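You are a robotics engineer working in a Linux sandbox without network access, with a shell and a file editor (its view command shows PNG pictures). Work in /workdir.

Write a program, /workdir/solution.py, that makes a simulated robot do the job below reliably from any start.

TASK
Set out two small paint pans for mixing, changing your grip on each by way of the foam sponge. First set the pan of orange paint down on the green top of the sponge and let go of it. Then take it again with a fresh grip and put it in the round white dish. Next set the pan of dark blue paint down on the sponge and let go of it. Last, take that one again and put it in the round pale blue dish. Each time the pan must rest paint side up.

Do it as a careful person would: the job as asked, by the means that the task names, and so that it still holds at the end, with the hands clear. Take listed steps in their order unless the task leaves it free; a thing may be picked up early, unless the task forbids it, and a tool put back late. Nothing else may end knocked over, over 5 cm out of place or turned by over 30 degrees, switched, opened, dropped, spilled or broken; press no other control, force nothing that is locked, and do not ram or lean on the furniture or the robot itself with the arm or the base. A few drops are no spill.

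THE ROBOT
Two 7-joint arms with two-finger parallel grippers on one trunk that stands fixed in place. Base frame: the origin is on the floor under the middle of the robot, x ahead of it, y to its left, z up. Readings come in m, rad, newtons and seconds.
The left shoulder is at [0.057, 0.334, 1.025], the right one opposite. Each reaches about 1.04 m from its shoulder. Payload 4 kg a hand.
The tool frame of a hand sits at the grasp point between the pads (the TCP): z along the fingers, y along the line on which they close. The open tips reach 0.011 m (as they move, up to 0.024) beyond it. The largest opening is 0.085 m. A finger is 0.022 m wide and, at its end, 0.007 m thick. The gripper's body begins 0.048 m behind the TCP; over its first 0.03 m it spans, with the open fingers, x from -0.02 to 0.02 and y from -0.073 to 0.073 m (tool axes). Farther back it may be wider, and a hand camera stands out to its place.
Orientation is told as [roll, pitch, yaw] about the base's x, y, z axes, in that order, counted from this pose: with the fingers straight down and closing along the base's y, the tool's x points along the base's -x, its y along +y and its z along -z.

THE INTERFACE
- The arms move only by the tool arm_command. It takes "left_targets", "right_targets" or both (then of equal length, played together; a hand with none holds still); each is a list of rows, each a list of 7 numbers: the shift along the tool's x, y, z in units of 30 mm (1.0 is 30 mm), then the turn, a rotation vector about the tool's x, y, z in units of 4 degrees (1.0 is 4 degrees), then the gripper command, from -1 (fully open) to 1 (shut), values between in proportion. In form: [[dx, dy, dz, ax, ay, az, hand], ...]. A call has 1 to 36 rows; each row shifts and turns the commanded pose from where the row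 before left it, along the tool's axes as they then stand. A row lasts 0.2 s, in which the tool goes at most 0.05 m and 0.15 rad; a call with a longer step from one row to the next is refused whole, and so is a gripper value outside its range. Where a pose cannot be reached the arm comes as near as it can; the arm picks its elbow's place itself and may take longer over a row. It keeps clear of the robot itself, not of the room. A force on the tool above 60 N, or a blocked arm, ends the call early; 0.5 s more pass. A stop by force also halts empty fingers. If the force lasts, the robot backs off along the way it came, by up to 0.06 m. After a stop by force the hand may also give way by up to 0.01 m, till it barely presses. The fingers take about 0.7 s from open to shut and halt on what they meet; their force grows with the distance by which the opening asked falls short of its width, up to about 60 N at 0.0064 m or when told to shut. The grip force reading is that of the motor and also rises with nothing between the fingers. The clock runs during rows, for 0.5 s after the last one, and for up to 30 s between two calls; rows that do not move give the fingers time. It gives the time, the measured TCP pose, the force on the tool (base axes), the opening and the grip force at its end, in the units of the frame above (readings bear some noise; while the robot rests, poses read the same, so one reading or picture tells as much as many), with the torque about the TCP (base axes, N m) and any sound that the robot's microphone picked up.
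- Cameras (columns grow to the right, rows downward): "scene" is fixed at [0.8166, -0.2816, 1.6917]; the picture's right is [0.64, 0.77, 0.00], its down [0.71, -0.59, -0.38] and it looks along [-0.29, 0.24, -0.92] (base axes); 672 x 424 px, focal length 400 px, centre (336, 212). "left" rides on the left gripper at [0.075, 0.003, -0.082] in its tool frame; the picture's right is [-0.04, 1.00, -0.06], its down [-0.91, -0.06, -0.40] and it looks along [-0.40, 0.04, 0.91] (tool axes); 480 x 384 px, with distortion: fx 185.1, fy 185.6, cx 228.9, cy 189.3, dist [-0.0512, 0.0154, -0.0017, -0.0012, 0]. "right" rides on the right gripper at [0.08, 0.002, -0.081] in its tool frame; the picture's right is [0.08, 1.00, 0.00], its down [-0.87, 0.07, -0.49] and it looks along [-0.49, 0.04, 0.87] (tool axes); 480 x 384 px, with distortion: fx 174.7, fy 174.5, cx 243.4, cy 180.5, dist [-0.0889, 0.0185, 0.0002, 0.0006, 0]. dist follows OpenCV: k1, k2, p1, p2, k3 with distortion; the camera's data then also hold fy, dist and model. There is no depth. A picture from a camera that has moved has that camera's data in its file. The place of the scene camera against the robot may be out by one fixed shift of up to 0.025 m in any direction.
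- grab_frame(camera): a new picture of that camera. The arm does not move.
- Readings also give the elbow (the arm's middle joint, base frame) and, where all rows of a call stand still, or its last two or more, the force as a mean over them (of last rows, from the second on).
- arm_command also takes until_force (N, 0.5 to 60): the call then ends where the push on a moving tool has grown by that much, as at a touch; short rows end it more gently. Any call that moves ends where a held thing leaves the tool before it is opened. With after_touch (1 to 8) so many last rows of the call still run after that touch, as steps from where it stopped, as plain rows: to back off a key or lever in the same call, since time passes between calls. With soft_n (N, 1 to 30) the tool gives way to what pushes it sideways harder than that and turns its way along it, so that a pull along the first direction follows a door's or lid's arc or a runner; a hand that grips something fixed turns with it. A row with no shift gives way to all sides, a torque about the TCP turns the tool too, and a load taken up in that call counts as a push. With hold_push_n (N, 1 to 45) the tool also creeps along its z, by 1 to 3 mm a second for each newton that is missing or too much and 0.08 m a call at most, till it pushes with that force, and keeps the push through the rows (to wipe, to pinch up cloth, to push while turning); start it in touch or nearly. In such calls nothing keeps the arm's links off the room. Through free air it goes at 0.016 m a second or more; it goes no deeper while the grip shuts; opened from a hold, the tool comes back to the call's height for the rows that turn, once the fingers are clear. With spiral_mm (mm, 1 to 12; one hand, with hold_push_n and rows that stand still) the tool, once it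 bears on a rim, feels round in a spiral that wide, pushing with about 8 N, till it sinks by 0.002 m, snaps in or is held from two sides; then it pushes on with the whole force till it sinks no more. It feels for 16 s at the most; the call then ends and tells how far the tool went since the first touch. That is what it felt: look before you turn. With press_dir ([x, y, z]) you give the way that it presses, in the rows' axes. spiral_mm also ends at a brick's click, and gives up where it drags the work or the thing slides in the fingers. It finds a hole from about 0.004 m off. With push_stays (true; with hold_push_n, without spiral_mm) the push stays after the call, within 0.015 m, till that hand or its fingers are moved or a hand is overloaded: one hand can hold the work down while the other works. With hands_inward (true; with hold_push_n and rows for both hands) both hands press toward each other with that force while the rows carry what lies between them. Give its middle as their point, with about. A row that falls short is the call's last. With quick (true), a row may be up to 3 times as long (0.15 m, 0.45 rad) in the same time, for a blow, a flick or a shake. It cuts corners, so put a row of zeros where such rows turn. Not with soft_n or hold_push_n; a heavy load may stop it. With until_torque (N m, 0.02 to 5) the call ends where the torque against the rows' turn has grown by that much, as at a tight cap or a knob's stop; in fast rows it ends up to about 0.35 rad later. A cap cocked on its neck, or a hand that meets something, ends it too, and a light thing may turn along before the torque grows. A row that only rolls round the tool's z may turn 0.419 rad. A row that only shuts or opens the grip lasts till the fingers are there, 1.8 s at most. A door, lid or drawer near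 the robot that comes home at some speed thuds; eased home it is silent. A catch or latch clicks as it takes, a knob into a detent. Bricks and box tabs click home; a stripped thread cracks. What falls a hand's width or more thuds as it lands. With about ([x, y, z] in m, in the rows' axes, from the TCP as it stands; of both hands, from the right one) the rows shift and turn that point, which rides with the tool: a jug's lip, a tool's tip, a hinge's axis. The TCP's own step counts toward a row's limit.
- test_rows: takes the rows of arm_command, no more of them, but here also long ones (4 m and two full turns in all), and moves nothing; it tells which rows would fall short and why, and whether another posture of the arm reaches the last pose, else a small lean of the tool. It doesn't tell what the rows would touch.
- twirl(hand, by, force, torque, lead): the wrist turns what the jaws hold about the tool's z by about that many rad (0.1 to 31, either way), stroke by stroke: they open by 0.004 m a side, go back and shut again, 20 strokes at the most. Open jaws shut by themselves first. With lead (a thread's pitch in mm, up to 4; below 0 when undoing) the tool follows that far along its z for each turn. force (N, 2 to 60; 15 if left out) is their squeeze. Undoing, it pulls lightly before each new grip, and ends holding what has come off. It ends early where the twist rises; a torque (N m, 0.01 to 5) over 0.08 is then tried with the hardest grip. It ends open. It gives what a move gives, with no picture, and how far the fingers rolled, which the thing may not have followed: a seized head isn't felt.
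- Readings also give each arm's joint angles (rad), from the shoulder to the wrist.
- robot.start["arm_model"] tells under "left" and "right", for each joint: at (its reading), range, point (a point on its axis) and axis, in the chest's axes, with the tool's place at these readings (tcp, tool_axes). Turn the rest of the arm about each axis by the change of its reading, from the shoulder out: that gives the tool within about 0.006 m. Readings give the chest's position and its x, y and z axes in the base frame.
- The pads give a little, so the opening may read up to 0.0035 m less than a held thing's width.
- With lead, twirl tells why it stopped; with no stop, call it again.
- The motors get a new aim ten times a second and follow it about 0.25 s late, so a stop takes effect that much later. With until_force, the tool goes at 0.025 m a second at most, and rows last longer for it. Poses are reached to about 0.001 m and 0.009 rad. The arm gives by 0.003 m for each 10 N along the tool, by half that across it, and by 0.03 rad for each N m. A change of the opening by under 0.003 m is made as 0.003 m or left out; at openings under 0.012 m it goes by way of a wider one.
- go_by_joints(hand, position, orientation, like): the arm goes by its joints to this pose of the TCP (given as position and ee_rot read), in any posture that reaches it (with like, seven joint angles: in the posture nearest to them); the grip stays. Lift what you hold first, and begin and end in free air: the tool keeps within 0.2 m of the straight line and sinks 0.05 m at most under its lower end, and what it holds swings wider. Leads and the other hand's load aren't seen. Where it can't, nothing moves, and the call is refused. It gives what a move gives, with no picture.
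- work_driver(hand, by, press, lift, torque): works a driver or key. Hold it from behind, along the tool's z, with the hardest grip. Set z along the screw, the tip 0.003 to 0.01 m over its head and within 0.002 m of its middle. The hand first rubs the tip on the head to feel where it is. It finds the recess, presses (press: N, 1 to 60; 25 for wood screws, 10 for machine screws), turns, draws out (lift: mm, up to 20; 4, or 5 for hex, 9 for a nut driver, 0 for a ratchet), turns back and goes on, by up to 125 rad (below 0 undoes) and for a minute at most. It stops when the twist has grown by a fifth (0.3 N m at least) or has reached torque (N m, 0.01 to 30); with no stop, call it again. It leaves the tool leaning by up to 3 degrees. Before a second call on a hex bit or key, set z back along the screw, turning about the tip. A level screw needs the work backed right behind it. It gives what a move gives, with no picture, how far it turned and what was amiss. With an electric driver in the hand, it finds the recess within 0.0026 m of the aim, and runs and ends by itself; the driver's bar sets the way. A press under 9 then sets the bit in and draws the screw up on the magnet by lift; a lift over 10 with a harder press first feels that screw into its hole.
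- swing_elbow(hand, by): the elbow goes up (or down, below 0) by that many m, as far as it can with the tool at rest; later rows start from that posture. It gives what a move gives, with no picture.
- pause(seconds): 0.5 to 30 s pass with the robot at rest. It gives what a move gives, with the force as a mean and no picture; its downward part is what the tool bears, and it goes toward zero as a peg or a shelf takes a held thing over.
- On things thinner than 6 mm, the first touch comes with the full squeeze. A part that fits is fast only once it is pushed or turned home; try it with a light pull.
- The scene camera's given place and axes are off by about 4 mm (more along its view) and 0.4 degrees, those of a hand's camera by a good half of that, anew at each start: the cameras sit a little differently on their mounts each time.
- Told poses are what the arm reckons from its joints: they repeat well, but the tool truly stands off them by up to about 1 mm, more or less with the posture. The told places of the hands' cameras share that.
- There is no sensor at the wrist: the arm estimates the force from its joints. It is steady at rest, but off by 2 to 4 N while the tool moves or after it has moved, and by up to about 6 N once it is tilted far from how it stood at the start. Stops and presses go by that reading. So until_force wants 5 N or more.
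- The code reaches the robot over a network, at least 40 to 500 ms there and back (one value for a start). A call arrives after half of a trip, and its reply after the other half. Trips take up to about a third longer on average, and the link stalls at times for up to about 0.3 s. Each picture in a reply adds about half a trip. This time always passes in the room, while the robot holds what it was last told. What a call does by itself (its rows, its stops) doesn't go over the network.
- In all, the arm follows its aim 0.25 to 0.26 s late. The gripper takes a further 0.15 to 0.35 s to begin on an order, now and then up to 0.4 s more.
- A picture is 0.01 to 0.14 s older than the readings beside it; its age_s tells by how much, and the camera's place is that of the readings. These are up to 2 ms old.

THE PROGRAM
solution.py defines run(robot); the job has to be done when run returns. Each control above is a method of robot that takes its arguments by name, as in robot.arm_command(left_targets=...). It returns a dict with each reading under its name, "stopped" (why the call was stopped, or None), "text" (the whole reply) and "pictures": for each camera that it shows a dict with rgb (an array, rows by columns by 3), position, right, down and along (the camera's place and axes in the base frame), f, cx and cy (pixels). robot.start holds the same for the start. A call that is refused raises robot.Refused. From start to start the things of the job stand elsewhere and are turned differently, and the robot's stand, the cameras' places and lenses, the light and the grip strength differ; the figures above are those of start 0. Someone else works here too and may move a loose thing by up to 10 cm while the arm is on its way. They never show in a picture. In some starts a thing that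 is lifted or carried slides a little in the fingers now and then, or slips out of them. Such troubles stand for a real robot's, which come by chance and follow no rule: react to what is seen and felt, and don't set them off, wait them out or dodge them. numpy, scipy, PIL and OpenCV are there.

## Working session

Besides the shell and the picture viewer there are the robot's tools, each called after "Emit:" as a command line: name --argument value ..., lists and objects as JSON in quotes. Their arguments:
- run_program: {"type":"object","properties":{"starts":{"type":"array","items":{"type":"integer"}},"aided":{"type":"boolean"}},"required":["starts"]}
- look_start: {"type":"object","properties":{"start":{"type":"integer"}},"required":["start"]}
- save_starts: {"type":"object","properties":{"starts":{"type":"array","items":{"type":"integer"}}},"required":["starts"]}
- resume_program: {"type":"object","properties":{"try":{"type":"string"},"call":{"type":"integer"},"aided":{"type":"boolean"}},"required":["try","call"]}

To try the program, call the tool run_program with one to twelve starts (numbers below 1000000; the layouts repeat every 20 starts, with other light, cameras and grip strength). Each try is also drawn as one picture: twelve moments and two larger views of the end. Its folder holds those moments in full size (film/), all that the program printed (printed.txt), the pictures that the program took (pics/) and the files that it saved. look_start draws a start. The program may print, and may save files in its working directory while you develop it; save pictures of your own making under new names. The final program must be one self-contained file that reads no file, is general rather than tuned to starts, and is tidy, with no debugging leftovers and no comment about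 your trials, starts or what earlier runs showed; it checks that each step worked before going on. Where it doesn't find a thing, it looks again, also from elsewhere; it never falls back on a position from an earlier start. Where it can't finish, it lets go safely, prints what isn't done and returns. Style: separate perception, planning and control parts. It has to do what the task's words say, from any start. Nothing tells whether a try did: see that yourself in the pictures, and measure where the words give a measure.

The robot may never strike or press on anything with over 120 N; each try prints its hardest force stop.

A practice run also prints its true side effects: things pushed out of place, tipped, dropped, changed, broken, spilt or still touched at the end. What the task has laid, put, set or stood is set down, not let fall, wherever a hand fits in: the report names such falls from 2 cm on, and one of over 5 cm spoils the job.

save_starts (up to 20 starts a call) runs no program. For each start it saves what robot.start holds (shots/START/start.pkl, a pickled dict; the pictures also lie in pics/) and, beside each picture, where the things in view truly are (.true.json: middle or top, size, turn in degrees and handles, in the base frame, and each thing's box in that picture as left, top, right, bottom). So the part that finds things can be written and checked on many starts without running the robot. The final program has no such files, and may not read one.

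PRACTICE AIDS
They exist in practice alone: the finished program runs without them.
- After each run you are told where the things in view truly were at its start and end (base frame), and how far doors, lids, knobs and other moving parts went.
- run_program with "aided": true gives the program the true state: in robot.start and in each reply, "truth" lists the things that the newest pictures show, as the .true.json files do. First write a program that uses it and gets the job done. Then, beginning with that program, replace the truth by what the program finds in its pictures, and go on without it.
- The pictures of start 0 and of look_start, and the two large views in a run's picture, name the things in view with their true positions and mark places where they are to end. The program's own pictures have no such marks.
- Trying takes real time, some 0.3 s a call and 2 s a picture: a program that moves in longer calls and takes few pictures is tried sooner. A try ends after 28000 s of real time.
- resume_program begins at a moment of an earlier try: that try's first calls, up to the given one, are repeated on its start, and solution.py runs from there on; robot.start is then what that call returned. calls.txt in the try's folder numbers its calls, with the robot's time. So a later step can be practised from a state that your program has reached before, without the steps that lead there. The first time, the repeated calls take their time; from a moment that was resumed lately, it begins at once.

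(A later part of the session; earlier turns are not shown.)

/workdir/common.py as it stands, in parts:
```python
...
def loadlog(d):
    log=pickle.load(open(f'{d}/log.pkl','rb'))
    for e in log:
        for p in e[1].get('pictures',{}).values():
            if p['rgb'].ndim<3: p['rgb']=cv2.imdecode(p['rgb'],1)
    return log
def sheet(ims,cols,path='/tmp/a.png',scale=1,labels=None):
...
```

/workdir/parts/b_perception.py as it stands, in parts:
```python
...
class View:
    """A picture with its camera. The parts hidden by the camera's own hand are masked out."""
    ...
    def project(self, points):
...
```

```bash
cd /workdir && cat parts/e_job.py; cat devfoot.py devfault.py turns.sh
```

```text
# ----------------------------------------------------------------------------------------------
# The job
# ----------------------------------------------------------------------------------------------

ATTEMPTS = 10  # for each step


class Job:
    """Does the steps in their order, checks each, and tries again where one goes wrong."""

    def __init__(self, robot):
        self.arms = Arms(robot)
        self.start_views = {camera: self.arms.view(camera, picture)
                            for camera, picture in robot.start["pictures"].items()}
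        table = min(self.arms.pose(hand)[2] for hand in HANDS) - 0.2
        sponge = find_sponge(list(self.start_views.values()), table + SPONGE_SIZE[2])
        self.layout = Layout(table if sponge is None else sponge.z - SPONGE_SIZE[2])
        self.hand = HANDS[0]
        self.taken_from = None
        self.open_steps = [(pan, goal) for pan, dish in STEPS for goal in ("sponge", dish)]

    def do(self):
        self.survey(SUPPORTS + tuple(pan for pan, _ in STEPS))
        for pan, dish in STEPS:
            grip = self.bring(pan, "sponge", then=dish)
            self.bring(pan, dish, former=grip)
        for _ in range(3):
            self.park(self.hand)
            self.find(DISHES + tuple(pan for pan, _ in STEPS))
            self.open_steps = [step for step in STEPS if not self.rests(*step)]
            if not self.open_steps:
                return
            self.bring(*self.open_steps[0])

    def planner(self):
        return Planner(self.layout, self.arms.shoulders)

    def rests(self, name, support):
        """Whether a pan was last seen paint side up and well within a support."""
        things = self.layout.things
        return self.layout.upright[name] and things[support].outside(things[name].xy) < -0.015

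    def look(self, camera):
        view = self.arms.look(camera)
        return view if camera in HANDS else view.shifted(self.layout.scene_shift)

    def survey(self, names):
        """Looks over the whole table, from one lookout after another, till the things are found."""
        earlier, self.start_views = self.start_views, {}
        hand_views, scene_views = [], [earlier.pop("scene")] if earlier else []
        self.arms.openings = dict.fromkeys(HANDS, MAX_OPENING)
        for lookout in LOOKOUTS:
            try:
                self.arms.move({hand: self.route(hand, station(hand, lookout, self.layout.table))
                                for hand in HANDS}, FAST)
            except Hitch as hitch:
                print(f"On the way to a lookout: {hitch}")
            hand_views += [self.arms.look(hand) for hand in HANDS]
            scene_views.append(self.arms.look("scene"))
            missing = set(names) - self.layout.survey(hand_views, scene_views, earlier.values())
            if not missing:
                return
        raise Failure("not found: " + ", ".join(sorted(missing)))

    def spot(self, names):
        """Looks for things with one camera after another. Returns those that none of them shows."""
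        for camera in (self.hand, "scene", HANDS[self.hand == HANDS[0]]):
            if names:
                view = self.look(camera)
                names = [name for name in names if not self.layout.track(view, name)]
        return names

    def find(self, names):
        missing = self.spot(names)
        if missing:
            self.survey(missing)

    def route(self, hand, pose):
        """The way to a pose. Till the table has been seen, the hand first takes that height."""
        here = self.arms.pose(hand)
        if self.layout.heights is None:
            return [np.r_[here[:2], pose[2], (here[3:] + pose[3:]) / 2], pose]
        return self.planner().route(hand, here, pose, self.arms.holding(hand))

    def travel(self, hand, pose):
        self.arms.move({hand: self.route(hand, pose)}, CARRY if self.arms.holding(hand) else FAST)

    def park(self, hand):
        pose = station(hand, PARK, self.layout.table)
        if np.linalg.norm((self.arms.pose(hand) - pose)[:3]) > 0.03:
            self.travel(hand, pose)

    def approach(self, hand, pose, opening):
        """Takes a hand to a pose, with the other one out of its way."""
        self.park(HANDS[hand == HANDS[0]])
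        self.hand = hand
        self.arms.openings[hand] = opening
        self.travel(hand, pose)

    def bring(self, name, goal, former=None, then=None):
        """Sets a pan down on a goal and lets go of it. Returns the grip that did it."""
        for attempt in range(ATTEMPTS):
            try:
                if attempt:
                    self.let_go()
                    self.find(SUPPORTS + (name,))
                self.set_upright(name)
                grip = self.choose_grip(name, goal, former, then)
                self.take(name, grip)
                self.set_down(name, self.carry(name, grip, goal))
                self.find([goal, name])
                self.set_upright(name)
                if not self.rests(name, goal):
                    raise Hitch(f"the {name} does not rest on the {goal}")
                self.open_steps = [step for step in self.open_steps if step != (name, goal)]
                return grip
            except Hitch as hitch:
                print(f"Bringing the {name} to the {goal}: {hitch}")
        raise Failure(f"the {name} did not get to the {goal} in {ATTEMPTS} attempts")

    def choose_grip(self, name, goal, former, then):
        """The grip for a step. Where no one hand can do it, the pan changes hands on the sponge."""
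        grip = self.planner().grip(name, goal, former, then)
        if grip is None and goal != "sponge":
            grip = self.planner().grip(name, goal, self.bring(name, "sponge", then=goal))
        if grip is None:
            self.layout.disprove(name)
            raise Hitch(f"no hand reaches both the {name} and the {goal}")
        return grip

    def aim(self, name, grip):
        """Looks at the pan from close by. Returns the pose for gripping it, if it is in place."""
        before, view = self.layout.things[name], self.look(self.hand)
        if not self.layout.track(view, name):
            self.layout.disprove(name)
            raise Hitch(f"the {name} is not where it was seen")
        pan = self.layout.things[name]
        if pan.gap(before) > 0.015 or abs(wrap(pan.yaw - before.yaw, np.pi)) > 0.3:
            raise Hitch(f"the {name} lies otherwise than it was seen")
        return grip.pose(pan)

    def take(self, name, grip):
        """Grips a pan that lies paint side up, correcting the aim as the hand comes down."""
        arms, things, hand = self.arms, self.layout.things, grip.hand
        self.approach(hand, drawn_back(grip.pose(things[name]), HOVER),
                      grip.span(things[name]) + SPARE)
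        arms.move({hand: [raised(self.aim(name, grip), 0.028)]}, CARRY)
        pose = self.aim(name, grip)
        arms.openings[hand] = grip.span(things[name]) + grip.spare
        self.straddle(pose)
        arms.move({hand: [self.aim(name, grip)]}, SLOW / 3)
        self.seize(name, grip.span(things[name]))

    def straddle(self, pose):
        """Brings the open fingers down around a pan. On hard ground they feel for its height."""
        arms, layout, hand = self.arms, self.layout, self.hand
        arms.move({hand: [raised(pose, 0.022)]}, SLOW)
        support = layout.support(pose)
        if support == "sponge":
            arms.lower(hand, pose)
            return
        arms.touch_down(hand, raised(pose, -0.022))
        error = arms.tip_height(hand) - layout.level(support)
        if layout.table_felt and error > 0.005:
            raise Hitch(f"the {hand} hand met something on its way down")
        if support == "table":
            layout.set_table(layout.table + error)
        arms.move({hand: [raised(pose, error + 0.001)]}, SLOW)

    def seize(self, name, span):
        self.taken_from = name, self.arms.pose(self.hand)
        if not self.arms.grasp(self.hand, span):
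            raise Hitch(f"the fingers did not get the {name}")

    def look_down_on(self, xy):
        self.approach(*self.planner().viewpoint(xy, self.hand), MAX_OPENING)
        return self.look(self.hand)

    def set_upright(self, name):
        """In any doubt, looks straight down on a pan, and turns it till its paint side is up."""
        layout = self.layout
        for _ in range(ATTEMPTS):
            if layout.upright[name]:
                return
            try:
                view = self.look_down_on(layout.things[name].xy)
                if not (layout.track(view, name) or layout.track_tipped(view, name)):
                    raise Hitch(f"the {name} is not where it was seen")
            except Hitch:
                layout.disprove(name)
                raise
            pan = layout.things[name]
            if not layout.upright[name] and np.linalg.norm(pan.xy - view.origin[:2]) < 0.012:
                self.turn_over(name, *self.judge_turn(pan, view))
        raise Hitch(f"the {name} does not come to lie paint side up")

    def judge_turn(self, pan, view):
        """The headings of a tipped pan's sides that may come up, and by how much less than a
        quarter turn will still do."""
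        if paint_share(view, pan) > 0.3:
            return [], 0.0  # It leans on something, and falls flat once it stands free.
        if pan.width > (PAN_SIZE[1] + PAN_SIZE[2]) / 2:
            return pan.flanks(), 0.25
        shares = [paint_share(self.look_down_on(pan.xy + 0.08 * direction(side)[:2]), pan, side)
                  for side in pan.flanks()]
        return [pan.flanks()[np.argmax(shares)]], 0.6

    def turn_over(self, name, risers, slack):
        grip, start, end = self.planner().turn(name, risers, slack)
        hand, span = grip.hand, grip.span(self.layout.things[name])
        self.approach(hand, drawn_back(start, HOVER), span + grip.spare)
        self.arms.move({hand: [raised(start, 0.04)]}, CARRY)
        self.straddle(start)
        self.seize(name, span)
        unturned = np.r_[end[:4], start[4]]
        self.carry_to(name, unturned)
        self.arms.move({hand: [raised(unturned, 0.02), raised(end, 0.02)]}, SLOW)
        self.set_down(name, end)

    def carry_to(self, name, pose):
        """Lifts the held pan just clear of the sponge and the dishes, and takes it over a pose."""
        here, height = self.arms.pose(self.hand), self.planner().carry_height
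        try:
            if here[2] < height - 0.005:
                self.arms.move({self.hand: [raised(here, height - here[2])]}, SLOW)
            if self.arms.holding(self.hand):
                self.travel(self.hand, raised(pose, height - pose[2]))
        finally:
            x, y = self.arms.pose(self.hand)[:2]
            self.layout.things[name] = replace(self.layout.things[name], x=x, y=y)
        if not self.arms.holding(self.hand):
            raise Hitch(f"the {name} has slipped out")

    def carry(self, name, grip, goal):
        """Takes the held pan over the goal, also if that is moved. Returns the pose to land in."""
        for _ in range(4):
            before = self.layout.things[goal]
            self.carry_to(name, self.planner().landing(grip, goal))
            if self.spot([goal]):
                raise Hitch(f"the {goal} is not where it was seen")
            if self.layout.things[goal].gap(before) < 0.012:
                return self.planner().landing(grip, goal)
        raise Hitch(f"the {goal} does not stay in one place")

    def set_down(self, name, pose):
        """Lowers the held pan, by touch except on the soft sponge, lets go and draws back."""
        arms, hand = self.arms, self.hand
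        arms.move({hand: [np.r_[pose[:2], arms.pose(hand)[2], pose[3:]], raised(pose, 0.01)]}, SLOW)
        if self.layout.support(pose) == "sponge":
            arms.lower(hand, pose)
        else:
            arms.touch_down(hand, raised(pose, -0.012))
        if not arms.holding(hand):
            raise Hitch(f"the {name} has slipped out")
        self.release()

    def release(self):
        arms, hand = self.arms, self.hand
        arms.set_opening(hand, min(arms.width(hand) + LEAST_SPARE, MAX_OPENING))
        self.draw_back()

    def draw_back(self):
        pose = self.arms.pose(self.hand)
        rise = self.layout.table + HOVER - pose[2]
        if rise > 0.02:
            self.arms.move({self.hand: [raised(pose, 0.02), drawn_back(pose, rise)]}, CARRY)

    def let_go(self):
        """Puts a held pan back where it was taken, and brings the hand clear of the table."""
        if not self.arms.holding(self.hand):
            return self.draw_back()
        name, pose = self.taken_from
        if np.linalg.norm((self.arms.pose(self.hand) - pose)[:3]) < 0.005:
            return self.release()
        try:
            self.carry_to(name, pose)
            self.set_down(name, pose)
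        except Hitch:
            if self.arms.holding(self.hand):
                pose = self.arms.pose(self.hand)
                self.arms.lower(self.hand, raised(pose, self.layout.table - pose[2]))
            self.release()


def run(robot):
    job = Job(robot)
    for part in (job.do, job.let_go, lambda: job.park(job.hand)):
        try:
            part()
        except (Failure, Hitch, robot.Refused) as trouble:
            print(f"Stopped: {trouble}")
    for pan, goal in job.open_steps:
        print(f"Not done: setting the {pan} down on the {goal}")


import pickle as _pickle, time as _time, traceback as _tb, sys as _sys
_run = run
class _Rec:
    def __init__(s, r):
        s._r = r; s.start = r.start; s.Refused = r.Refused; s.log = [('start', r.start)]; s.f = open('out.txt', 'w'); s.last = None
    def say(s, *a): print(*a, file=s.f, flush=True)
    def _tag(s):
        fr = _sys._getframe(2); names = []; job = None
        while fr:
            if isinstance(fr.f_locals.get('self'), Job): names.append(fr.f_code.co_name); job = fr.f_locals['self']
            fr = fr.f_back
        return '<'.join(n for n in names if n not in ('look', 'do', 'bring') and n[0] != '_'), job
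    def _truth(s, st):
        r = [(t['name'][:4], t['centre'], t['yaw'], t['tilt']) for t in st.get('truth', []) if t['name'] in ('gamboge pan', 'ultramarine pan')]
        new = [q for q in r if q not in (s.last or [])]; s.last = r or s.last
        return new
    def arm_command(s, **k):
        st = s._r.arm_command(**k); tag, job = s._tag(); s.log.append((tag, st))
        for h in HANDS:
            if h + '_targets' in k:
                e = st[h + '_ee_rot']
                s.say(len(s.log) - 1, tag, h[0], 't', st['t'], 'n', len(k[h + '_targets']), np.round(st[h + '_position'], 3), 'h%.0f l%.0f' % (np.degrees(wrap(e[2] - np.pi)), np.degrees(e[1])), 'F%.0f' % np.linalg.norm(st[h + '_ft_force']), 'w', st[h + '_gripper_width'], 'gf%.0f' % st[h + '_grip_force'], (st['stopped'] or '')[11:55], [l for l in st['text'].split('\n') if 'reach' in l] or '', s._truth(st) or '')
        return st
    def grab_frame(s, camera):
        st = s._r.grab_frame(camera=camera); tag, job = s._tag()
        s.log.append(('pic %s %s' % (tag, camera), st, dict(table=job.layout.table, edge=job.layout.edge, shift=job.layout.scene_shift, things={n: vars(f) for n, f in job.layout.things.items()})))
        s.say(len(s.log) - 1, 'pic', tag, camera)
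        return st
    def __getattr__(s, n): return getattr(s._r, n)
def run(robot):
    rec = _Rec(robot)
    global print
    import builtins
    def print(*a, **k):
        builtins.print(*a, **k)
        if 'file' not in k: builtins.print('HITCH', *a, file=rec.f, flush=True)
    fm = lambda f: np.round([f.x, f.y, f.z, f.yaw, f.length, f.width], 4).tolist()
    po = lambda p: (np.round(p[:3], 3).tolist(), np.degrees(p[3:]).round().tolist())
    hooks = [(Layout, 'track', lambda s, a, r: ('     track', a[1], r and fm(s.things[a[1]]))),
             (Layout, 'track_tipped', lambda s, a, r: ('     TIPPED', a[1], r and fm(s.things[a[1]]))),
             (Layout, 'set_table', lambda s, a, r: ('     table %.4f' % s.table,)),
             (Job, 'judge_turn', lambda s, a, r: ('JUDGE', r)),
             (Planner, 'turn', lambda s, a, r: ('TURN', r[0].hand, 'endwise' if r[0].endwise else 'sides', round(r[0].spare, 3), po(r[1]), po(r[2]))),
             (Planner, 'grip', lambda s, a, g: ('PLAN', a[:2], g and (g.hand, 'endwise' if g.endwise else 'sides', np.degrees([g.heading, g.end_heading, g.lean]).round().tolist(), round(float(g.spare), 3)))),
             (Layout, 'survey', lambda s, a, r: ('SURVEY %.4f' % s.table, s.upright, {n: fm(s.things[n])[:2] for n in r}))]
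    olds = [getattr(c, n) for c, n, _ in hooks]
    for (c, n, say), old in zip(hooks, olds):
        def _new(self_, *a, old=old, say=say):
            r = old(self_, *a); rec.say(*say(self_, a, r)); return r
        setattr(c, n, _new)
    try: _run(rec)
    finally:
        for (c, n, _), old in zip(hooks, olds): setattr(c, n, old)
        for e in rec.log:
            for p in e[1]['pictures'].values(): p['rgb'] = cv2.imencode('.png', p['rgb'])[1]
        _pickle.dump(rec.log, open('log.pkl', 'wb'))


_rng = np.random.default_rng()
_budget = dict(FAULTS)
_carry = Job.carry
def _fcarry(self, name, grip, goal):
    """Test rig: lets the held pan fall, tilted, somewhere on the table, the sponge or in a dish."""
    a, L, hand, P = self.arms, self.layout, self.hand, self.planner()
    kinds = [k for k, n in _budget.items() if n > 0 and (k != 'dish' or goal in DISHES)]
    if kinds and _rng.random() < .8:
        kind = _rng.choice(kinds); here = a.pose(hand)
        for _ in range(200):
            g = L.things['sponge' if kind == 'sponge' else goal]
            xy = g.xy + _rng.uniform(-1, 1, 2) * {'dish': .016, 'sponge': .005, 'table': .14}[kind]
            if kind == 'table' and (L.inland(xy) < .09 or xy[0] > .78 or min(L.things[n].outside(xy) for n in SUPPORTS) < .03): continue
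            lean = grip.lean if _rng.random() < .15 else (1.1 if grip.lean < .4 else -.6)
            pose = np.r_[xy, P.carry_height - .008 * (kind == 'dish'), _rng.choice(HEADINGS), lean]; flat = np.r_[pose[:4], grip.lean]
            if P._cost(hand, np.array([pose, flat])).max() > 4 or P._room(name, pose[None], np.array([.04]))[0] < .006: continue
            _budget[kind] -= 1
            self.carry_to(name, flat); a.move({hand: [pose]}, SLOW)
            print('FAULT:', kind)
            a.set_opening(hand, a.width(hand) + .008)
            a.move({hand: [raised(pose, .01), raised(flat, .01)]}, SLOW)
            raise Hitch('rig')
    return _carry(self, name, grip, goal)
Job.carry = _fcarry
#!/bin/bash
for d in "$@"; do echo "== $d"; grep -E "TIPPED|JUDGE|TURN|FAULT|HITCH|(seize|release<set_down)<turn_over|held thing|reach" $d/out.txt | sed -E 's/np.float64//g; s/<set_upright//; s/ t [0-9.]+ n [0-9]+//; s/([0-9]\.[0-9]{4})[0-9]+/\1/g' | cut -c1-190; done
```

```bash
cd /workdir && ./turns.sh runs/015*; cat common.py dev.py ed.py
```

```text
== runs/015_start30
HITCH FAULT: table
HITCH Bringing the orange pan to the sponge: rig
HITCH FAULT: table
HITCH Bringing the orange pan to the sponge: rig
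HITCH FAULT: dish
HITCH Bringing the orange pan to the white dish: rig
HITCH FAULT: dish
HITCH Bringing the orange pan to the white dish: rig
HITCH Bringing the orange pan to the white dish: the orange pan is not where it was seen
HITCH Bringing the orange pan to the white dish: the orange pan is not where it was seen
HITCH Bringing the orange pan to the white dish: the orange pan is not where it was seen
HITCH Bringing the orange pan to the white dish: the orange pan is not where it was seen
HITCH Bringing the orange pan to the white dish: the orange pan is not where it was seen
HITCH Bringing the orange pan to the white dish: the orange pan is not where it was seen
HITCH Bringing the orange pan to the white dish: the orange pan is not where it was seen
HITCH Bringing the orange pan to the white dish: the orange pan is not where it was seen
HITCH Stopped: the orange pan did not get to the white dish in 10 attempts
HITCH Not done: setting the orange pan down on the white dish
HITCH Not done: setting the blue pan down on the sponge
HITCH Not done: setting the blue pan down on the blue dish
== runs/015_start31
HITCH FAULT: table
HITCH Bringing the orange pan to the sponge: rig
HITCH FAULT: table
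HITCH Bringing the orange pan to the sponge: rig
HITCH FAULT: table
HITCH Bringing the orange pan to the sponge: rig
     TIPPED orange pan [0.7393, 0.1478, 0.8095, 0.5316, 0.0326, 0.0212]
JUDGE (array([ 2.1023, -1.0392]), 0.25)
TURN left endwise 0.012 ([0.738, 0.15, 0.802], [120.0, -32.0]) ([0.63, 0.29, 0.802], [75.0, 58.0])
77 seize<turn_over l [0.733 0.156 0.834] h121 l-32 F2 w 0.0317 gf18   [('gamb', [0.739, 0.145, 0.805], -59.0, 180)]
84 release<set_down<turn_over l [0.626 0.278 0.821] h75 l58 F2 w 0.0444 gf0   [('gamb', [0.634, 0.305, 0.81], -106.0, 90)]
85 draw_back<release<set_down<turn_over l [0.603 0.193 0.927] h75 l58 F4 w 0.0444 gf0   
     TIPPED orange pan [0.6339, 0.3062, 0.8239, 2.8735, 0.0315, 0.0114]
     TIPPED orange pan [0.6341, 0.3064, 0.8239, 2.8743, 0.0316, 0.0114]
JUDGE ([(1.3034)], 0.6)
TURN left endwise 0.022 ([0.635, 0.309, 0.806], [75.0, -32.0]) ([0.63, 0.32, 0.806], [75.0, 58.0])
100 seize<turn_over l [0.636 0.316 0.829] h74 l-32 F2 w 0.0317 gf19   [('gamb', [0.634, 0.305, 0.81], 121.0, 90)]
107 release<set_down<turn_over l [0.627 0.31  0.821] h75 l58 F2 w 0.0439 gf0   [('gamb', [0.633, 0.328, 0.805], 76.0, 0)]
108 draw_back<release<set_down<turn_over l [0.605 0.226 0.923] h75 l58 F2 w 0.0439 gf0   
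HITCH FAULT: dish
HITCH Bringing the orange pan to the white dish: rig
HITCH FAULT: dish
HITCH Bringing the orange pan to the white dish: rig
199 travel<carry_to<carry l [0.657 0.178 0.869] h-23 l-0 F1 w 0.0269 gf0 row 8 (left hand): the held thing left the t  [('ultr', [0.668, 0.212, 0.805], 159.0, 0)]
HITCH Bringing the blue pan to the sponge: stopped in row 8 (left hand): the held thing left the tool; the commanded pose is now the measured one
HITCH FAULT: dish
HITCH Bringing the blue pan to the blue dish: rig
== runs/015_start32
HITCH FAULT: table
HITCH Bringing the orange pan to the sponge: rig
HITCH FAULT: table
HITCH Bringing the orange pan to the sponge: rig
HITCH FAULT: table
HITCH Bringing the orange pan to the sponge: rig
     TIPPED orange pan [0.6575, 0.1536, 0.7854, 2.4, 0.031, 0.0197]
JUDGE (array([-2.3123 ,  0.8292]), 0.25)
TURN left endwise 0.022 ([0.655, 0.151, 0.778], [-132.0, -32.0]) ([0.63, 0.17, 0.778], [-90.0, 58.0])
77 seize<turn_over l [0.651 0.147 0.804] h-132 l-32 F4 w 0.0312 gf26   [('gamb', [0.657, 0.153, 0.781], 47.0, 180)]
84 release<set_down<turn_over l [0.63  0.181 0.798] h-90 l58 F1 w 0.0432 gf0   [('gamb', [0.63, 0.173, 0.781], -90.0, 0)]
85 draw_back<release<set_down<turn_over l [0.63  0.267 0.899] h-90 l58 F1 w 0.0432 gf0   
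HITCH FAULT: dish
HITCH Bringing the orange pan to the white dish: rig
HITCH FAULT: dish
HITCH Bringing the orange pan to the white dish: rig
HITCH FAULT: dish
HITCH Bringing the orange pan to the white dish: rig
== runs/015_start33
HITCH FAULT: table
HITCH Bringing the orange pan to the sponge: rig
HITCH FAULT: table
HITCH Bringing the orange pan to the sponge: rig
     TIPPED orange pan [0.6986, 0.157, 0.7831, 0.2058, 0.0317, 0.0202]
JUDGE (array([ 1.7765, -1.3650]), 0.25)
TURN left endwise 0.022 ([0.698, 0.16, 0.775], [102.0, -32.0]) ([0.66, 0.29, 0.775], [75.0, 58.0])
58 seize<turn_over l [0.697 0.166 0.802] h102 l-32 F2 w 0.0307 gf17   [('gamb', [0.699, 0.158, 0.778], -78.0, 180)]
65 release<set_down<turn_over l [0.657 0.279 0.795] h75 l58 F0 w 0.0428 gf0   [('gamb', [0.663, 0.303, 0.783], -105.0, 90)]
66 draw_back<release<set_down<turn_over l [0.635 0.197 0.897] h75 l58 F1 w 0.0428 gf0   
     TIPPED orange pan [0.6675, 0.3046, 0.7927, 2.888, 0.0315, 0.0109]
     TIPPED orange pan [0.6667, 0.3054, 0.7927, 2.8837, 0.0317, 0.0109]
JUDGE ([(1.3129)], 0.6)
TURN left endwise 0.022 ([0.667, 0.308, 0.775], [75.0, -32.0]) ([0.66, 0.29, 0.775], [75.0, 58.0])
81 seize<turn_over l [0.669 0.315 0.802] h75 l-32 F2 w 0.0307 gf16   [('gamb', [0.665, 0.302, 0.783], 118.0, 90)]
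88 release<set_down<turn_over l [0.657 0.278 0.796] h75 l58 F1 w 0.0428 gf0   [('gamb', [0.662, 0.297, 0.778], 75.0, 0)]
89 draw_back<release<set_down<turn_over l [0.635 0.196 0.896] h75 l58 F2 w 0.0432 gf0   
HITCH FAULT: table
HITCH Bringing the orange pan to the sponge: rig
HITCH FAULT: dish
HITCH Bringing the orange pan to the white dish: rig
HITCH FAULT: dish
HITCH Bringing the orange pan to the white dish: rig
HITCH FAULT: dish
HITCH Bringing the orange pan to the white dish: rig
219 travel<carry_to<carry l [0.651 0.158 0.844] h-5 l15 F2 w 0.0155 gf0 row 14 (left hand): the held thing left the   [('ultr', [0.673, 0.183, 0.783], 103.0, 90)]
HITCH Bringing the blue pan to the sponge: stopped in row 14 (left hand): the held thing left the tool; the commanded pose is now the measured one
     TIPPED blue pan [0.6763, 0.1819, 0.7929, 0.2171, 0.0314, 0.0109]
JUDGE ([(1.7878)], 0.6)
TURN left endwise 0.022 ([0.676, 0.185, 0.775], [102.0, -25.0]) ([0.66, 0.29, 0.775], [75.0, 60.0])
241 seize<turn_over l [0.674 0.19  0.802] h102 l-25 F3 w 0.0307 gf17   [('ultr', [0.676, 0.183, 0.783], -169.0, 90)]
248 release<set_down<turn_over l [0.657 0.278 0.795] h75 l60 F0 w 0.0428 gf0   [('ultr', [0.662, 0.3, 0.778], 75.0, 180)]
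249 draw_back<release<set_down<turn_over l [0.635 0.194 0.895] h75 l60 F1 w 0.0428 gf0   
     TIPPED blue pan [0.666, 0.302, 0.7831, 2.882, 0.0317, 0.0201]
     TIPPED blue pan [0.6655, 0.3026, 0.7831, 2.8683, 0.0316, 0.0202]
JUDGE (array([-1.8441,  1.2974]), 0.25)
TURN left endwise 0.022 ([0.665, 0.3, 0.775], [74.0, 60.0]) ([0.66, 0.29, 0.775], [75.0, -30.0])
260 seize<turn_over l [0.661 0.288 0.797] h75 l60 F0 w 0.0307 gf17   [('ultr', [0.664, 0.3, 0.778], 74.0, 180)]
267 release<set_down<turn_over l [0.662 0.296 0.799] h75 l-30 F3 w 0.0428 gf0   [('ultr', [0.659, 0.281, 0.783], 75.0, 90)]
268 draw_back<release<set_down<turn_over l [0.675 0.345 0.9  ] h75 l-30 F3 w 0.0428 gf0   
     TIPPED blue pan [0.6619, 0.282, 0.7927, 2.8813, 0.0315, 0.0111]
     TIPPED blue pan [0.662, 0.2821, 0.7927, 2.8841, 0.0314, 0.0108]
JUDGE ([(1.3133)], 0.6)
TURN left endwise 0.022 ([0.663, 0.285, 0.775], [75.0, -15.0]) ([0.66, 0.29, 0.775], [75.0, 60.0])
283 seize<turn_over l [0.663 0.288 0.802] h75 l-15 F2 w 0.0307 gf17   [('ultr', [0.661, 0.28, 0.783], -91.0, 90)]
290 release<set_down<turn_over l [0.657 0.279 0.795] h75 l60 F1 w 0.0428 gf0   [('ultr', [0.661, 0.294, 0.778], 75.0, 180)]
291 draw_back<release<set_down<turn_over l [0.634 0.195 0.896] h75 l60 F1 w 0.0428 gf0   
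     TIPPED blue pan [0.6646, 0.2952, 0.7832, 2.8894, 0.0316, 0.0201]
JUDGE (array([-1.8230,  1.3185]), 0.25)
TURN left endwise 0.022 ([0.664, 0.292, 0.775], [76.0, 60.0]) ([0.66, 0.29, 0.775], [75.0, -30.0])
300 seize<turn_over l [0.661 0.281 0.798] h76 l60 F1 w 0.0307 gf16   [('ultr', [0.664, 0.293, 0.778], 75.0, 180)]
307 release<set_down<turn_over l [0.661 0.296 0.8  ] h75 l-30 F2 w 0.0428 gf0   [('ultr', [0.656, 0.278, 0.783], 75.0, 90)]
308 draw_back<release<set_down<turn_over l [0.674 0.345 0.899] h75 l-30 F3 w 0.0428 gf0   
     TIPPED blue pan [0.6597, 0.2792, 0.7927, 2.8908, 0.0315, 0.0112]
     TIPPED blue pan [0.66, 0.2791, 0.7927, 2.8847, 0.0317, 0.0109]
JUDGE ([(1.3139)], 0.6)
TURN left endwise 0.022 ([0.661, 0.282, 0.775], [75.0, -15.0]) ([0.66, 0.29, 0.775], [75.0, 60.0])
323 seize<turn_over l [0.661 0.284 0.802] h75 l-15 F2 w 0.0307 gf16   [('ultr', [0.659, 0.277, 0.783], 79.0, 90)]
330 release<set_down<turn_over l [0.657 0.279 0.795] h75 l60 F0 w 0.0428 gf0   
331 draw_back<release<set_down<turn_over l [0.635 0.196 0.896] h75 l60 F1 w 0.0428 gf0   
     TIPPED blue pan [0.6651, 0.298, 0.7831, 2.8739, 0.0317, 0.0202]
JUDGE (array([-1.8385,  1.3030 ]), 0.25)
TURN left endwise 0.022 ([0.664, 0.295, 0.775], [75.0, 60.0]) ([0.66, 0.29, 0.775], [75.0, -30.0])
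340 seize<turn_over l [0.661 0.284 0.797] h75 l60 F2 w 0.0307 gf16   [('ultr', [0.664, 0.296, 0.778], 74.0, 180)]
347 release<set_down<turn_over l [0.661 0.296 0.799] h75 l-30 F3 w 0.0428 gf0   [('ultr', [0.66, 0.291, 0.778], -109.0, 0)]
348 draw_back<release<set_down<turn_over l [0.674 0.345 0.9  ] h75 l-30 F3 w 0.0428 gf0   
HITCH Bringing the blue pan to the sponge: the blue pan does not come to lie paint side up
== runs/015_start34
HITCH FAULT: table
HITCH Bringing the orange pan to the sponge: rig
HITCH FAULT: table
HITCH Bringing the orange pan to the sponge: rig
     TIPPED orange pan [0.6841, 0.1484, 0.7369, 2.1472, 0.0289, 0.0108]
JUDGE ([(0.5763)], 0.6)
TURN left endwise 0.022 ([0.687, 0.15, 0.719], [33.0, -5.0]) ([0.63, 0.17, 0.719], [60.0, 60.0])
63 seize<turn_over l [0.688 0.151 0.745] h33 l-5 F2 w 0.0288 gf19   [('gamb', [0.683, 0.147, 0.727], 151.0, 90)]
70 release<set_down<turn_over l [0.623 0.16  0.74 ] h60 l60 F2 w 0.0407 gf0   [('gamb', [0.63, 0.172, 0.722], 60.0, 0)]
71 draw_back<release<set_down<turn_over l [0.58  0.085 0.84 ] h60 l60 F4 w 0.0407 gf0   
HITCH FAULT: table
HITCH Bringing the orange pan to the sponge: rig
     TIPPED orange pan [0.6375, 0.1268, 0.7274, 0.2743, 0.0294, 0.019]
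JUDGE (array([ 1.8450, -1.2965 ]), 0.25)
TURN left endwise 0.022 ([0.637, 0.13, 0.72], [106.0, -32.0]) ([0.63, 0.17, 0.72], [60.0, 58.0])
109 seize<turn_over l [0.635 0.135 0.746] h106 l-32 F1 w 0.0288 gf19   [('gamb', [0.639, 0.122, 0.722], -75.0, 180)]
116 release<set_down<turn_over l [0.624 0.16  0.742] h60 l58 F3 w 0.0407 gf0   [('gamb', [0.637, 0.181, 0.727], -120.0, 90)]
117 draw_back<release<set_down<turn_over l [0.583 0.088 0.84 ] h59 l58 F1 w 0.0407 gf0   
     TIPPED orange pan [0.6381, 0.1814, 0.7371, 2.6118, 0.0289, 0.0105]
JUDGE ([(1.0409)], 0.6)
TURN left endwise 0.022 ([0.64, 0.184, 0.72], [60.0, -25.0]) ([0.63, 0.17, 0.72], [60.0, 60.0])
130 seize<turn_over l [0.642 0.188 0.746] h60 l-25 F3 w 0.0288 gf20   [('gamb', [0.638, 0.18, 0.727], 60.0, 90)]
137 release<set_down<turn_over l [0.624 0.16  0.739] h60 l60 F3 w 0.0407 gf0   [('gamb', [0.635, 0.179, 0.722], 57.0, 0)]
138 draw_back<release<set_down<turn_over l [0.58  0.085 0.84 ] h60 l60 F3 w 0.0407 gf0   
HITCH FAULT: dish
HITCH Bringing the orange pan to the white dish: rig
     TIPPED orange pan False
HITCH Bringing the orange pan to the white dish: the orange pan is not where it was seen
     TIPPED orange pan False
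HITCH Bringing the orange pan to the white dish: the orange pan is not where it was seen
HITCH Bringing the orange pan to the white dish: no camera gets safely over the place
HITCH Bringing the orange pan to the white dish: no camera gets safely over the place
     TIPPED orange pan False
HITCH Bringing the orange pan to the white dish: the orange pan is not where it was seen
     TIPPED orange pan False
HITCH Bringing the orange pan to the white dish: the orange pan is not where it was seen
HITCH Bringing the orange pan to the white dish: no camera gets safely over the place
HITCH Bringing the orange pan to the white dish: no camera gets safely over the place
HITCH Bringing the orange pan to the white dish: no camera gets safely over the place
HITCH Stopped: the orange pan did not get to the white dish in 10 attempts
HITCH Not done: setting the orange pan down on the white dish
HITCH Not done: setting the blue pan down on the sponge
HITCH Not done: setting the blue pan down on the blue dish
== runs/015_start35
HITCH FAULT: table
HITCH Bringing the orange pan to the sponge: rig
     TIPPED orange pan [0.6766, 0.1162, 0.8066, 1.7212, 0.0321, 0.0207]
JUDGE (array([-2.9912,  0.1503]), 0.25)
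TURN left endwise 0.012 ([0.674, 0.116, 0.799], [-171.0, -25.0]) ([0.66, 0.14, 0.799], [-105.0, 60.0])
39 seize<turn_over l [0.668 0.115 0.826] h-171 l-25 F2 w 0.0316 gf18   [('gamb', [0.677, 0.117, 0.802], -172.0, 180)]
46 release<set_down<turn_over l [0.663 0.151 0.819] h-105 l60 F3 w 0.0437 gf0   [('gamb', [0.657, 0.13, 0.807], -105.0, 90)]
47 draw_back<release<set_down<turn_over l [0.685 0.234 0.918] h-105 l60 F3 w 0.0437 gf0   
     TIPPED orange pan [0.6556, 0.1318, 0.8167, 2.8908, 0.0318, 0.0117]
     TIPPED orange pan [0.6556, 0.1305, 0.8167, 2.8768, 0.0316, 0.0113]
JUDGE ([(-1.8355)], 0.6)
TURN left endwise 0.022 ([0.655, 0.128, 0.799], [-105.0, -25.0]) ([0.66, 0.14, 0.799], [-105.0, 60.0])
62 seize<turn_over l [0.653 0.124 0.826] h-105 l-25 F1 w 0.0316 gf18   [('gamb', [0.655, 0.131, 0.807], -22.0, 90)]
69 release<set_down<turn_over l [0.662 0.151 0.819] h-105 l60 F2 w 0.0437 gf0   [('gamb', [0.656, 0.131, 0.802], 77.0, 0)]
70 draw_back<release<set_down<turn_over l [0.685 0.234 0.919] h-105 l60 F3 w 0.0437 gf0   
HITCH FAULT: table
HITCH Bringing the orange pan to the sponge: rig
HITCH FAULT: table
HITCH Bringing the orange pan to the sponge: rig
     TIPPED orange pan [0.8309, -0.2545, 0.8163, 3.0311, 0.0355, 0.007]
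     TIPPED orange pan False
HITCH Bringing the orange pan to the sponge: the orange pan is not where it was seen
     TIPPED orange pan [0.832, -0.2595, 0.8163, 3.0465, 0.035, 0.0074]
     TIPPED orange pan [0.831, -0.2563, 0.8163, 3.0338, 0.0356, 0.0074]
JUDGE ([], 0.0)
TURN right sides 0.022 ([0.831, -0.256, 0.799], [-6.0, 35.0]) ([0.63, -0.16, 0.799], [30.0, 35.0])
139 seize<turn_over r [ 0.824 -0.256  0.825] h-6 l35 F1 w 0.0064 gf23   
146 release<set_down<turn_over r [ 0.624 -0.163  0.824] h30 l35 F2 w 0.0179 gf0   
147 draw_back<release<set_down<turn_over r [ 0.575 -0.192  0.924] h30 l35 F1 w 0.0179 gf0   
     TIPPED orange pan False
HITCH Bringing the orange pan to the sponge: the orange pan is not where it was seen
HITCH Bringing the orange pan to the sponge: the orange pan is not where it was seen
HITCH Bringing the orange pan to the sponge: no camera gets safely over the place
     TIPPED orange pan False
HITCH Bringing the orange pan to the sponge: the orange pan is not where it was seen
HITCH Bringing the orange pan to the sponge: the orange pan is not where it was seen
     TIPPED orange pan False
HITCH Bringing the orange pan to the sponge: the orange pan is not where it was seen
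HITCH Stopped: the orange pan did not get to the sponge in 10 attempts
HITCH Not done: setting the orange pan down on the sponge
HITCH Not done: setting the orange pan down on the white dish
HITCH Not done: setting the blue pan down on the sponge
HITCH Not done: setting the blue pan down on the blue dish
import json,pickle,numpy as np,cv2
def load(i): return pickle.load(open(f'/workdir/shots/{i}/start.pkl','rb'))
def truth(i):
    T={}
    for c in ['scene','left','right']:
        for t in json.load(open(f'/workdir/shots/{i}/pics/000_{c}.true.json'))['things']:
            T.setdefault((t['name'],tuple(t['centre'])),t)
    return list(T.values())
def loadlog(d):
    log=pickle.load(open(f'{d}/log.pkl','rb'))
    for e in log:
        for p in e[1].get('pictures',{}).values():
            if p['rgb'].ndim<3: p['rgb']=cv2.imdecode(p['rgb'],1)
    return log
def sheet(ims,cols,path='/tmp/a.png',scale=1,labels=None):
    h=max(i.shape[0] for i in ims); w=max(i.shape[1] for i in ims); rows=-(-len(ims)//cols)
    o=np.zeros((rows*h,cols*w,3),np.uint8)
    for k,i in enumerate(ims):
        if i.ndim==2: i=np.dstack([i]*3)
        o[k//cols*h:k//cols*h+i.shape[0],k%cols*w:k%cols*w+i.shape[1]]=i
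    o=cv2.resize(o,None,fx=scale,fy=scale,interpolation=cv2.INTER_AREA if scale<1 else cv2.INTER_CUBIC)
    for k,l in enumerate(labels or []): cv2.putText(o,str(l),(int(k%cols*w*scale)+3,int(k//cols*h*scale)+13),0,.45,(0,255,255),1)
    cv2.imwrite(path,o[...,::-1])
from common import *
import glob,time,sys,os
exec(''.join(open(f).read() for f in sorted(glob.glob('/workdir/parts/[a-e]_*.py'))))
def frames(d):
    """yields (tag, camera, View, truth dict, readings)"""
    log=loadlog(d); st=None; T={}; out=[]
    for e in log:
        t,s=e[0],e[1]
        if 'left_position' in s: st=s
        for th in s.get('truth',[]):
            n=th['name']
            if n=='mixing dish':
                if 'dishes' not in T or len(T['dishes'])<2: T['dishes']=sorted(T.get('dishes',[])+[th],key=lambda t:-t['centre'][1])
            else: T[{'gamboge pan':'orange pan','ultramarine pan':'blue pan','permanent rose pan':'rose pan'}.get(n,n)]=th
        for c,p in s.get('pictures',{}).items():
            out.append((t,c,mkview(p,c,st),dict(T),st))
    return out
def mkview(p,c,st):
    hand=None
    if c!='scene':
        hand=(np.array(st[c+'_position']),Rotation.from_euler('xyz',st[c+'_ee_rot']).as_matrix()@np.diag([-1.,1,-1]),st[c+'_gripper_width'],st[c+'_grip_force']>8)
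    return View(p,hand)

def edit(path, pairs):
    path='/workdir/parts/'+path; s=open(path).read()
    for a,b in pairs:
        assert s.count(a)==1,(s.count(a),a)
        s=s.replace(a,b)
    open(path,'w').write(s)
def between(path,a,b,new):
    path='/workdir/parts/'+path; s=open(path).read(); i=s.index(a); j=s.index(b,i) if b else len(s)
    open(path,'w').write(s[:i]+new+s[j:])
```

```bash
cd /workdir && grep -n "" runs/015_start33/out.txt | sed -n '/^[0-9]*:219 /,/^[0-9]*:236 /p' | cut -c1-170; cat > show.py <<'E'
from dev import *
def show(d,idx,xy=None,z=None,half=50,scale=3,cols=4):
    log=loadlog(d); ims=[]; st=None
    for i,e in enumerate(log):
        if 'left_position' in e[1]: st=e[1]
        if i in idx:
            for c,p in e[1]['pictures'].items():
                im=p['rgb']
                if xy is not None:
                    v=View(p); u=v.project(np.r_[xy,z]).round().astype(int)
                    im=np.pad(im,((half*3,)*2,(half*3,)*2,(0,0)))[u[1]+2*half:u[1]+4*half,u[0]+2*half:u[0]+4*half]
                ims.append(im)
    sheet(ims,cols,scale=scale,labels=idx)
E
grep -n "judge_turn" runs/015_start33/out.txt | grep pic
```

```text
329:219 travel<carry_to<carry l t 389.8 n 18 [0.651 0.158 0.844] h-5 l15 F2 w 0.0155 gf0 row 14 (left hand): the held thing left the   [('ultr', [0.673, 0.183, 0.783], 10
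330:HITCH Bringing the blue pan to the sponge: stopped in row 14 (left hand): the held thing left the tool; the commanded pose is now the measured one
331:220 draw_back<let_go l t 390.9 n 3 [0.636 0.159 0.9  ] h-5 l15 F1 w 0.0155 gf0   
332:221 pic spot<find left
333:     track sponge False
334:     track white dish [0.6886, -0.0439, 0.7969, 0.0, 0.0945, 0.0934]
335:     track blue dish False
336:     track blue pan False
337:222 pic spot<find scene
338:     track sponge [0.5953, 0.1043, 0.8081, 2.7286, 0.0956, 0.0652]
339:     track blue dish [0.7372, -0.269, 0.7969, 0.0, 0.0936, 0.0934]
340:     track blue pan False
341:223 pic spot<find right
342:     track blue pan False
343:224 survey<find l t 393.9 n 7 [0.617 0.261 1.079] h0 l15 F1 w 0.0853 gf0   
344:224 survey<find r t 393.9 n 7 [ 0.618 -0.26   1.079] h-0 l15 F0 w 0.0853 gf0   
345:225 pic survey<find left
346:226 pic survey<find right
347:227 pic survey<find scene
348:SURVEY 0.7739 {'orange pan': True, 'blue pan': False, 'rose pan': True} {'sponge': [0.5948, 0.1067], 'rose pan': [0.7894, 0.175], 'blue pan': [0.6774, 0.1809], 'orang
349:228 travel<park<approach<look_down_on<set_upright r t 413.3 n 8 [ 0.498 -0.441  1.081] h0 l15 F1 w 0.0853 gf0   
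350:229 travel<approach<look_down_on<set_upright l t 415.1 n 6 [0.627 0.195 0.9  ] h-15 l15 F1 w 0.0853 gf0   
351:230 pic look_down_on<set_upright left
352:     track blue pan False
353:     TIPPED blue pan [0.6763, 0.1819, 0.7929, 0.2171, 0.0314, 0.0109]
354:231 travel<approach<look_down_on<judge_turn<set_upright l t 416.8 n 3 [0.605 0.26  0.899] h-0 l15 F2 w 0.0853 gf0   
355:232 pic look_down_on<judge_turn<set_upright left
356:233 travel<approach<look_down_on<judge_turn<set_upright l t 419.3 n 5 [0.641 0.119 0.9  ] h-15 l15 F2 w 0.0853 gf0   
357:234 pic look_down_on<judge_turn<set_upright left
358:JUDGE ([np.float64(1.787880699118686)], 0.6)
359:TURN left endwise 0.022 ([0.676, 0.185, 0.775], [102.0, -25.0]) ([0.66, 0.29, 0.775], [75.0, 60.0])
360:235 travel<approach<turn_over<set_upright l t 424.6 n 19 [0.666 0.23  0.901] h102 l-25 F2 w 0.0532 gf0   
361:236 turn_over<set_upright l t 426.2 n 4 [0.675 0.19  0.842] h102 l-25 F1 w 0.0532 gf0   
115:72 pic look_down_on<judge_turn<set_upright left
117:74 pic look_down_on<judge_turn<set_upright left
355:232 pic look_down_on<judge_turn<set_upright left
357:234 pic look_down_on<judge_turn<set_upright left
411:274 pic look_down_on<judge_turn<set_upright left
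413:276 pic look_down_on<judge_turn<set_upright left
463:314 pic look_down_on<judge_turn<set_upright left
465:316 pic look_down_on<judge_turn<set_upright left
```

```bash
cd /workdir && python3 -c "
from show import *
show('runs/015_start33',[230,232,234],xy=(.676,.183),z=.783,half=40,scale=4)
import shutil; shutil.copy('/tmp/a.png','/tmp/a1.png')
"; sed -n '/FAULT: dish/,$p' runs/015_start30/out.txt | sed -n '1,110p' | cut -c1-200 | grep -v "pic spot" | tail -62
```

```text
PLAN ('orange pan', 'white dish') ('left', 'endwise', [-50.0, -45.0, 22.0], 0.012)
100 travel<park<approach<take r t 187.4 n 21 [ 0.498 -0.44   1.082] h0 l15 F3 w 0.0281 gf0   
101 travel<approach<take l t 191.9 n 15 [ 0.568 -0.     0.909] h-50 l22 F2 w 0.052 gf0   
102 pic aim<take left
     track orange pan [0.6, -0.0346, 0.7895, 0.6994, 0.0294, 0.018]
103 take l t 194.3 n 5 [ 0.598 -0.032  0.836] h-50 l22 F2 w 0.052 gf0   
104 pic aim<take left
     track orange pan [0.6, -0.0349, 0.7895, 0.6943, 0.03, 0.019]
105 straddle<take l t 196.4 n 1 [ 0.597 -0.03   0.83 ] h-50 l22 F2 w 0.042 gf0   
106 straddle<take l t 201.9 n 34 [ 0.597 -0.031  0.805] h-50 l22 F2 w 0.0415 gf0 row 24 (left hand): the force on the tool ch  [('gamb', [0.597, -0.03, 0.784], 130.0, 0)]
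107 straddle<take l t 203.6 n 15 [ 0.597 -0.031  0.805] h-50 l22 F2 w 0.0415 gf0 row 5 (left hand): the force on the tool cha  
108 straddle<take l t 205.2 n 1 [ 0.597 -0.032  0.808] h-50 l22 F2 w 0.0415 gf0   [('gamb', [0.597, -0.03, 0.785], 130.0, 0)]
109 pic aim<take left
     track orange pan False
HITCH Bringing the orange pan to the white dish: the orange pan is not where it was seen
110 draw_back<let_go l t 207.8 n 6 [ 0.574 -0.005  0.904] h-50 l22 F2 w 0.042 gf0   
     track sponge False
     track white dish [0.6077, -0.0444, 0.7987, 0.0, 0.0939, 0.0934]
     track blue dish False
     track orange pan [0.5977, -0.0308, 0.7895, 0.6956, 0.0296, 0.0179]
     track sponge [0.6273, 0.1497, 0.8082, 1.7632, 0.0944, 0.0638]
     track blue dish [0.6385, -0.3914, 0.7987, 0.0, 0.0936, 0.0934]
PLAN ('orange pan', 'white dish') ('left', 'endwise', [-50.0, -45.0, 22.0], 0.012)
113 travel<approach<take l t 210.3 n 3 [0.571 0.001 0.907] h-50 l22 F3 w 0.052 gf0   
114 pic aim<take left
     track orange pan [0.5979, -0.0309, 0.7895, 0.6896, 0.0297, 0.0181]
115 take l t 212.9 n 5 [ 0.596 -0.028  0.836] h-51 l22 F2 w 0.052 gf0   
116 pic aim<take left
     track orange pan [0.5978, -0.0312, 0.7895, 0.6904, 0.0302, 0.019]
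117 straddle<take l t 215.0 n 1 [ 0.595 -0.028  0.831] h-50 l22 F3 w 0.0428 gf0   
118 straddle<take l t 220.3 n 35 [ 0.594 -0.028  0.804] h-50 l22 F1 w 0.0428 gf0 row 23 (left hand): the force on the tool ch  [('gamb', [0.594, -0.027, 0.785], 130.0, 0)]
119 straddle<take l t 222.4 n 15 [ 0.595 -0.028  0.804] h-51 l22 F1 w 0.0428 gf0 row 7 (left hand): the force on the tool cha  [('gamb', [0.595, -0.026, 0.784], 130.0, 0)]
120 straddle<take l t 223.3 n 1 [ 0.595 -0.027  0.809] h-50 l22 F2 w 0.0428 gf0   [('gamb', [0.594, -0.026, 0.785], 129.0, 0)]
121 pic aim<take left
     track orange pan False
HITCH Bringing the orange pan to the white dish: the orange pan is not where it was seen
122 draw_back<let_go l t 225.9 n 6 [ 0.572 -0.001  0.902] h-51 l22 F2 w 0.0428 gf0   
     track sponge False
     track white dish [0.6046, -0.0401, 0.7987, 0.0, 0.0939, 0.0934]
     track blue dish False
     track orange pan [0.5951, -0.0269, 0.7895, 0.68, 0.0296, 0.018]
     track sponge [0.6272, 0.1497, 0.8082, 1.7613, 0.0944, 0.0637]
     track blue dish [0.6384, -0.3914, 0.7987, 0.0, 0.0937, 0.0934]
PLAN ('orange pan', 'white dish') ('left', 'endwise', [-51.0, -45.0, 22.0], 0.012)
125 travel<approach<take l t 228.4 n 3 [0.57  0.006 0.908] h-51 l22 F2 w 0.052 gf0   
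126 pic aim<take left
     track orange pan [0.5952, -0.0268, 0.7895, 0.6658, 0.0297, 0.0179]
127 take l t 230.8 n 5 [ 0.592 -0.023  0.836] h-52 l22 F2 w 0.0516 gf0   
128 pic aim<take left
     track orange pan [0.5951, -0.0269, 0.7895, 0.6699, 0.0302, 0.019]
129 straddle<take l t 232.9 n 1 [ 0.592 -0.024  0.83 ] h-52 l22 F1 w 0.0428 gf0   
130 straddle<take l t 238.7 n 34 [ 0.592 -0.024  0.804] h-52 l22 F2 w 0.0424 gf0 row 25 (left hand): the force on the tool ch  [('gamb', [0.592, -0.023, 0.784], 128.0, 0)]
131 straddle<take l t 240.4 n 14 [ 0.592 -0.023  0.804] h-52 l22 F1 w 0.0428 gf0 row 5 (left hand): the force on the tool cha  [('gamb', [0.593, -0.022, 0.784], 128.0, 0)]
132 straddle<take l t 241.3 n 1 [ 0.592 -0.023  0.809] h-51 l22 F2 w 0.0428 gf0   [('gamb', [0.593, -0.022, 0.785], 128.0, 0)]
133 pic aim<take left
     track orange pan False
HITCH Bringing the orange pan to the white dish: the orange pan is not where it was seen
134 draw_back<let_go l t 243.9 n 6 [0.569 0.004 0.901] h-51 l22 F1 w 0.0428 gf0   
     track sponge False
     track white dish [0.6026, -0.0358, 0.7987, 0.0, 0.0939, 0.0934]
     track blue dish False
     track orange pan [0.5936, -0.0229, 0.7895, 0.6593, 0.0295, 0.0181]
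```

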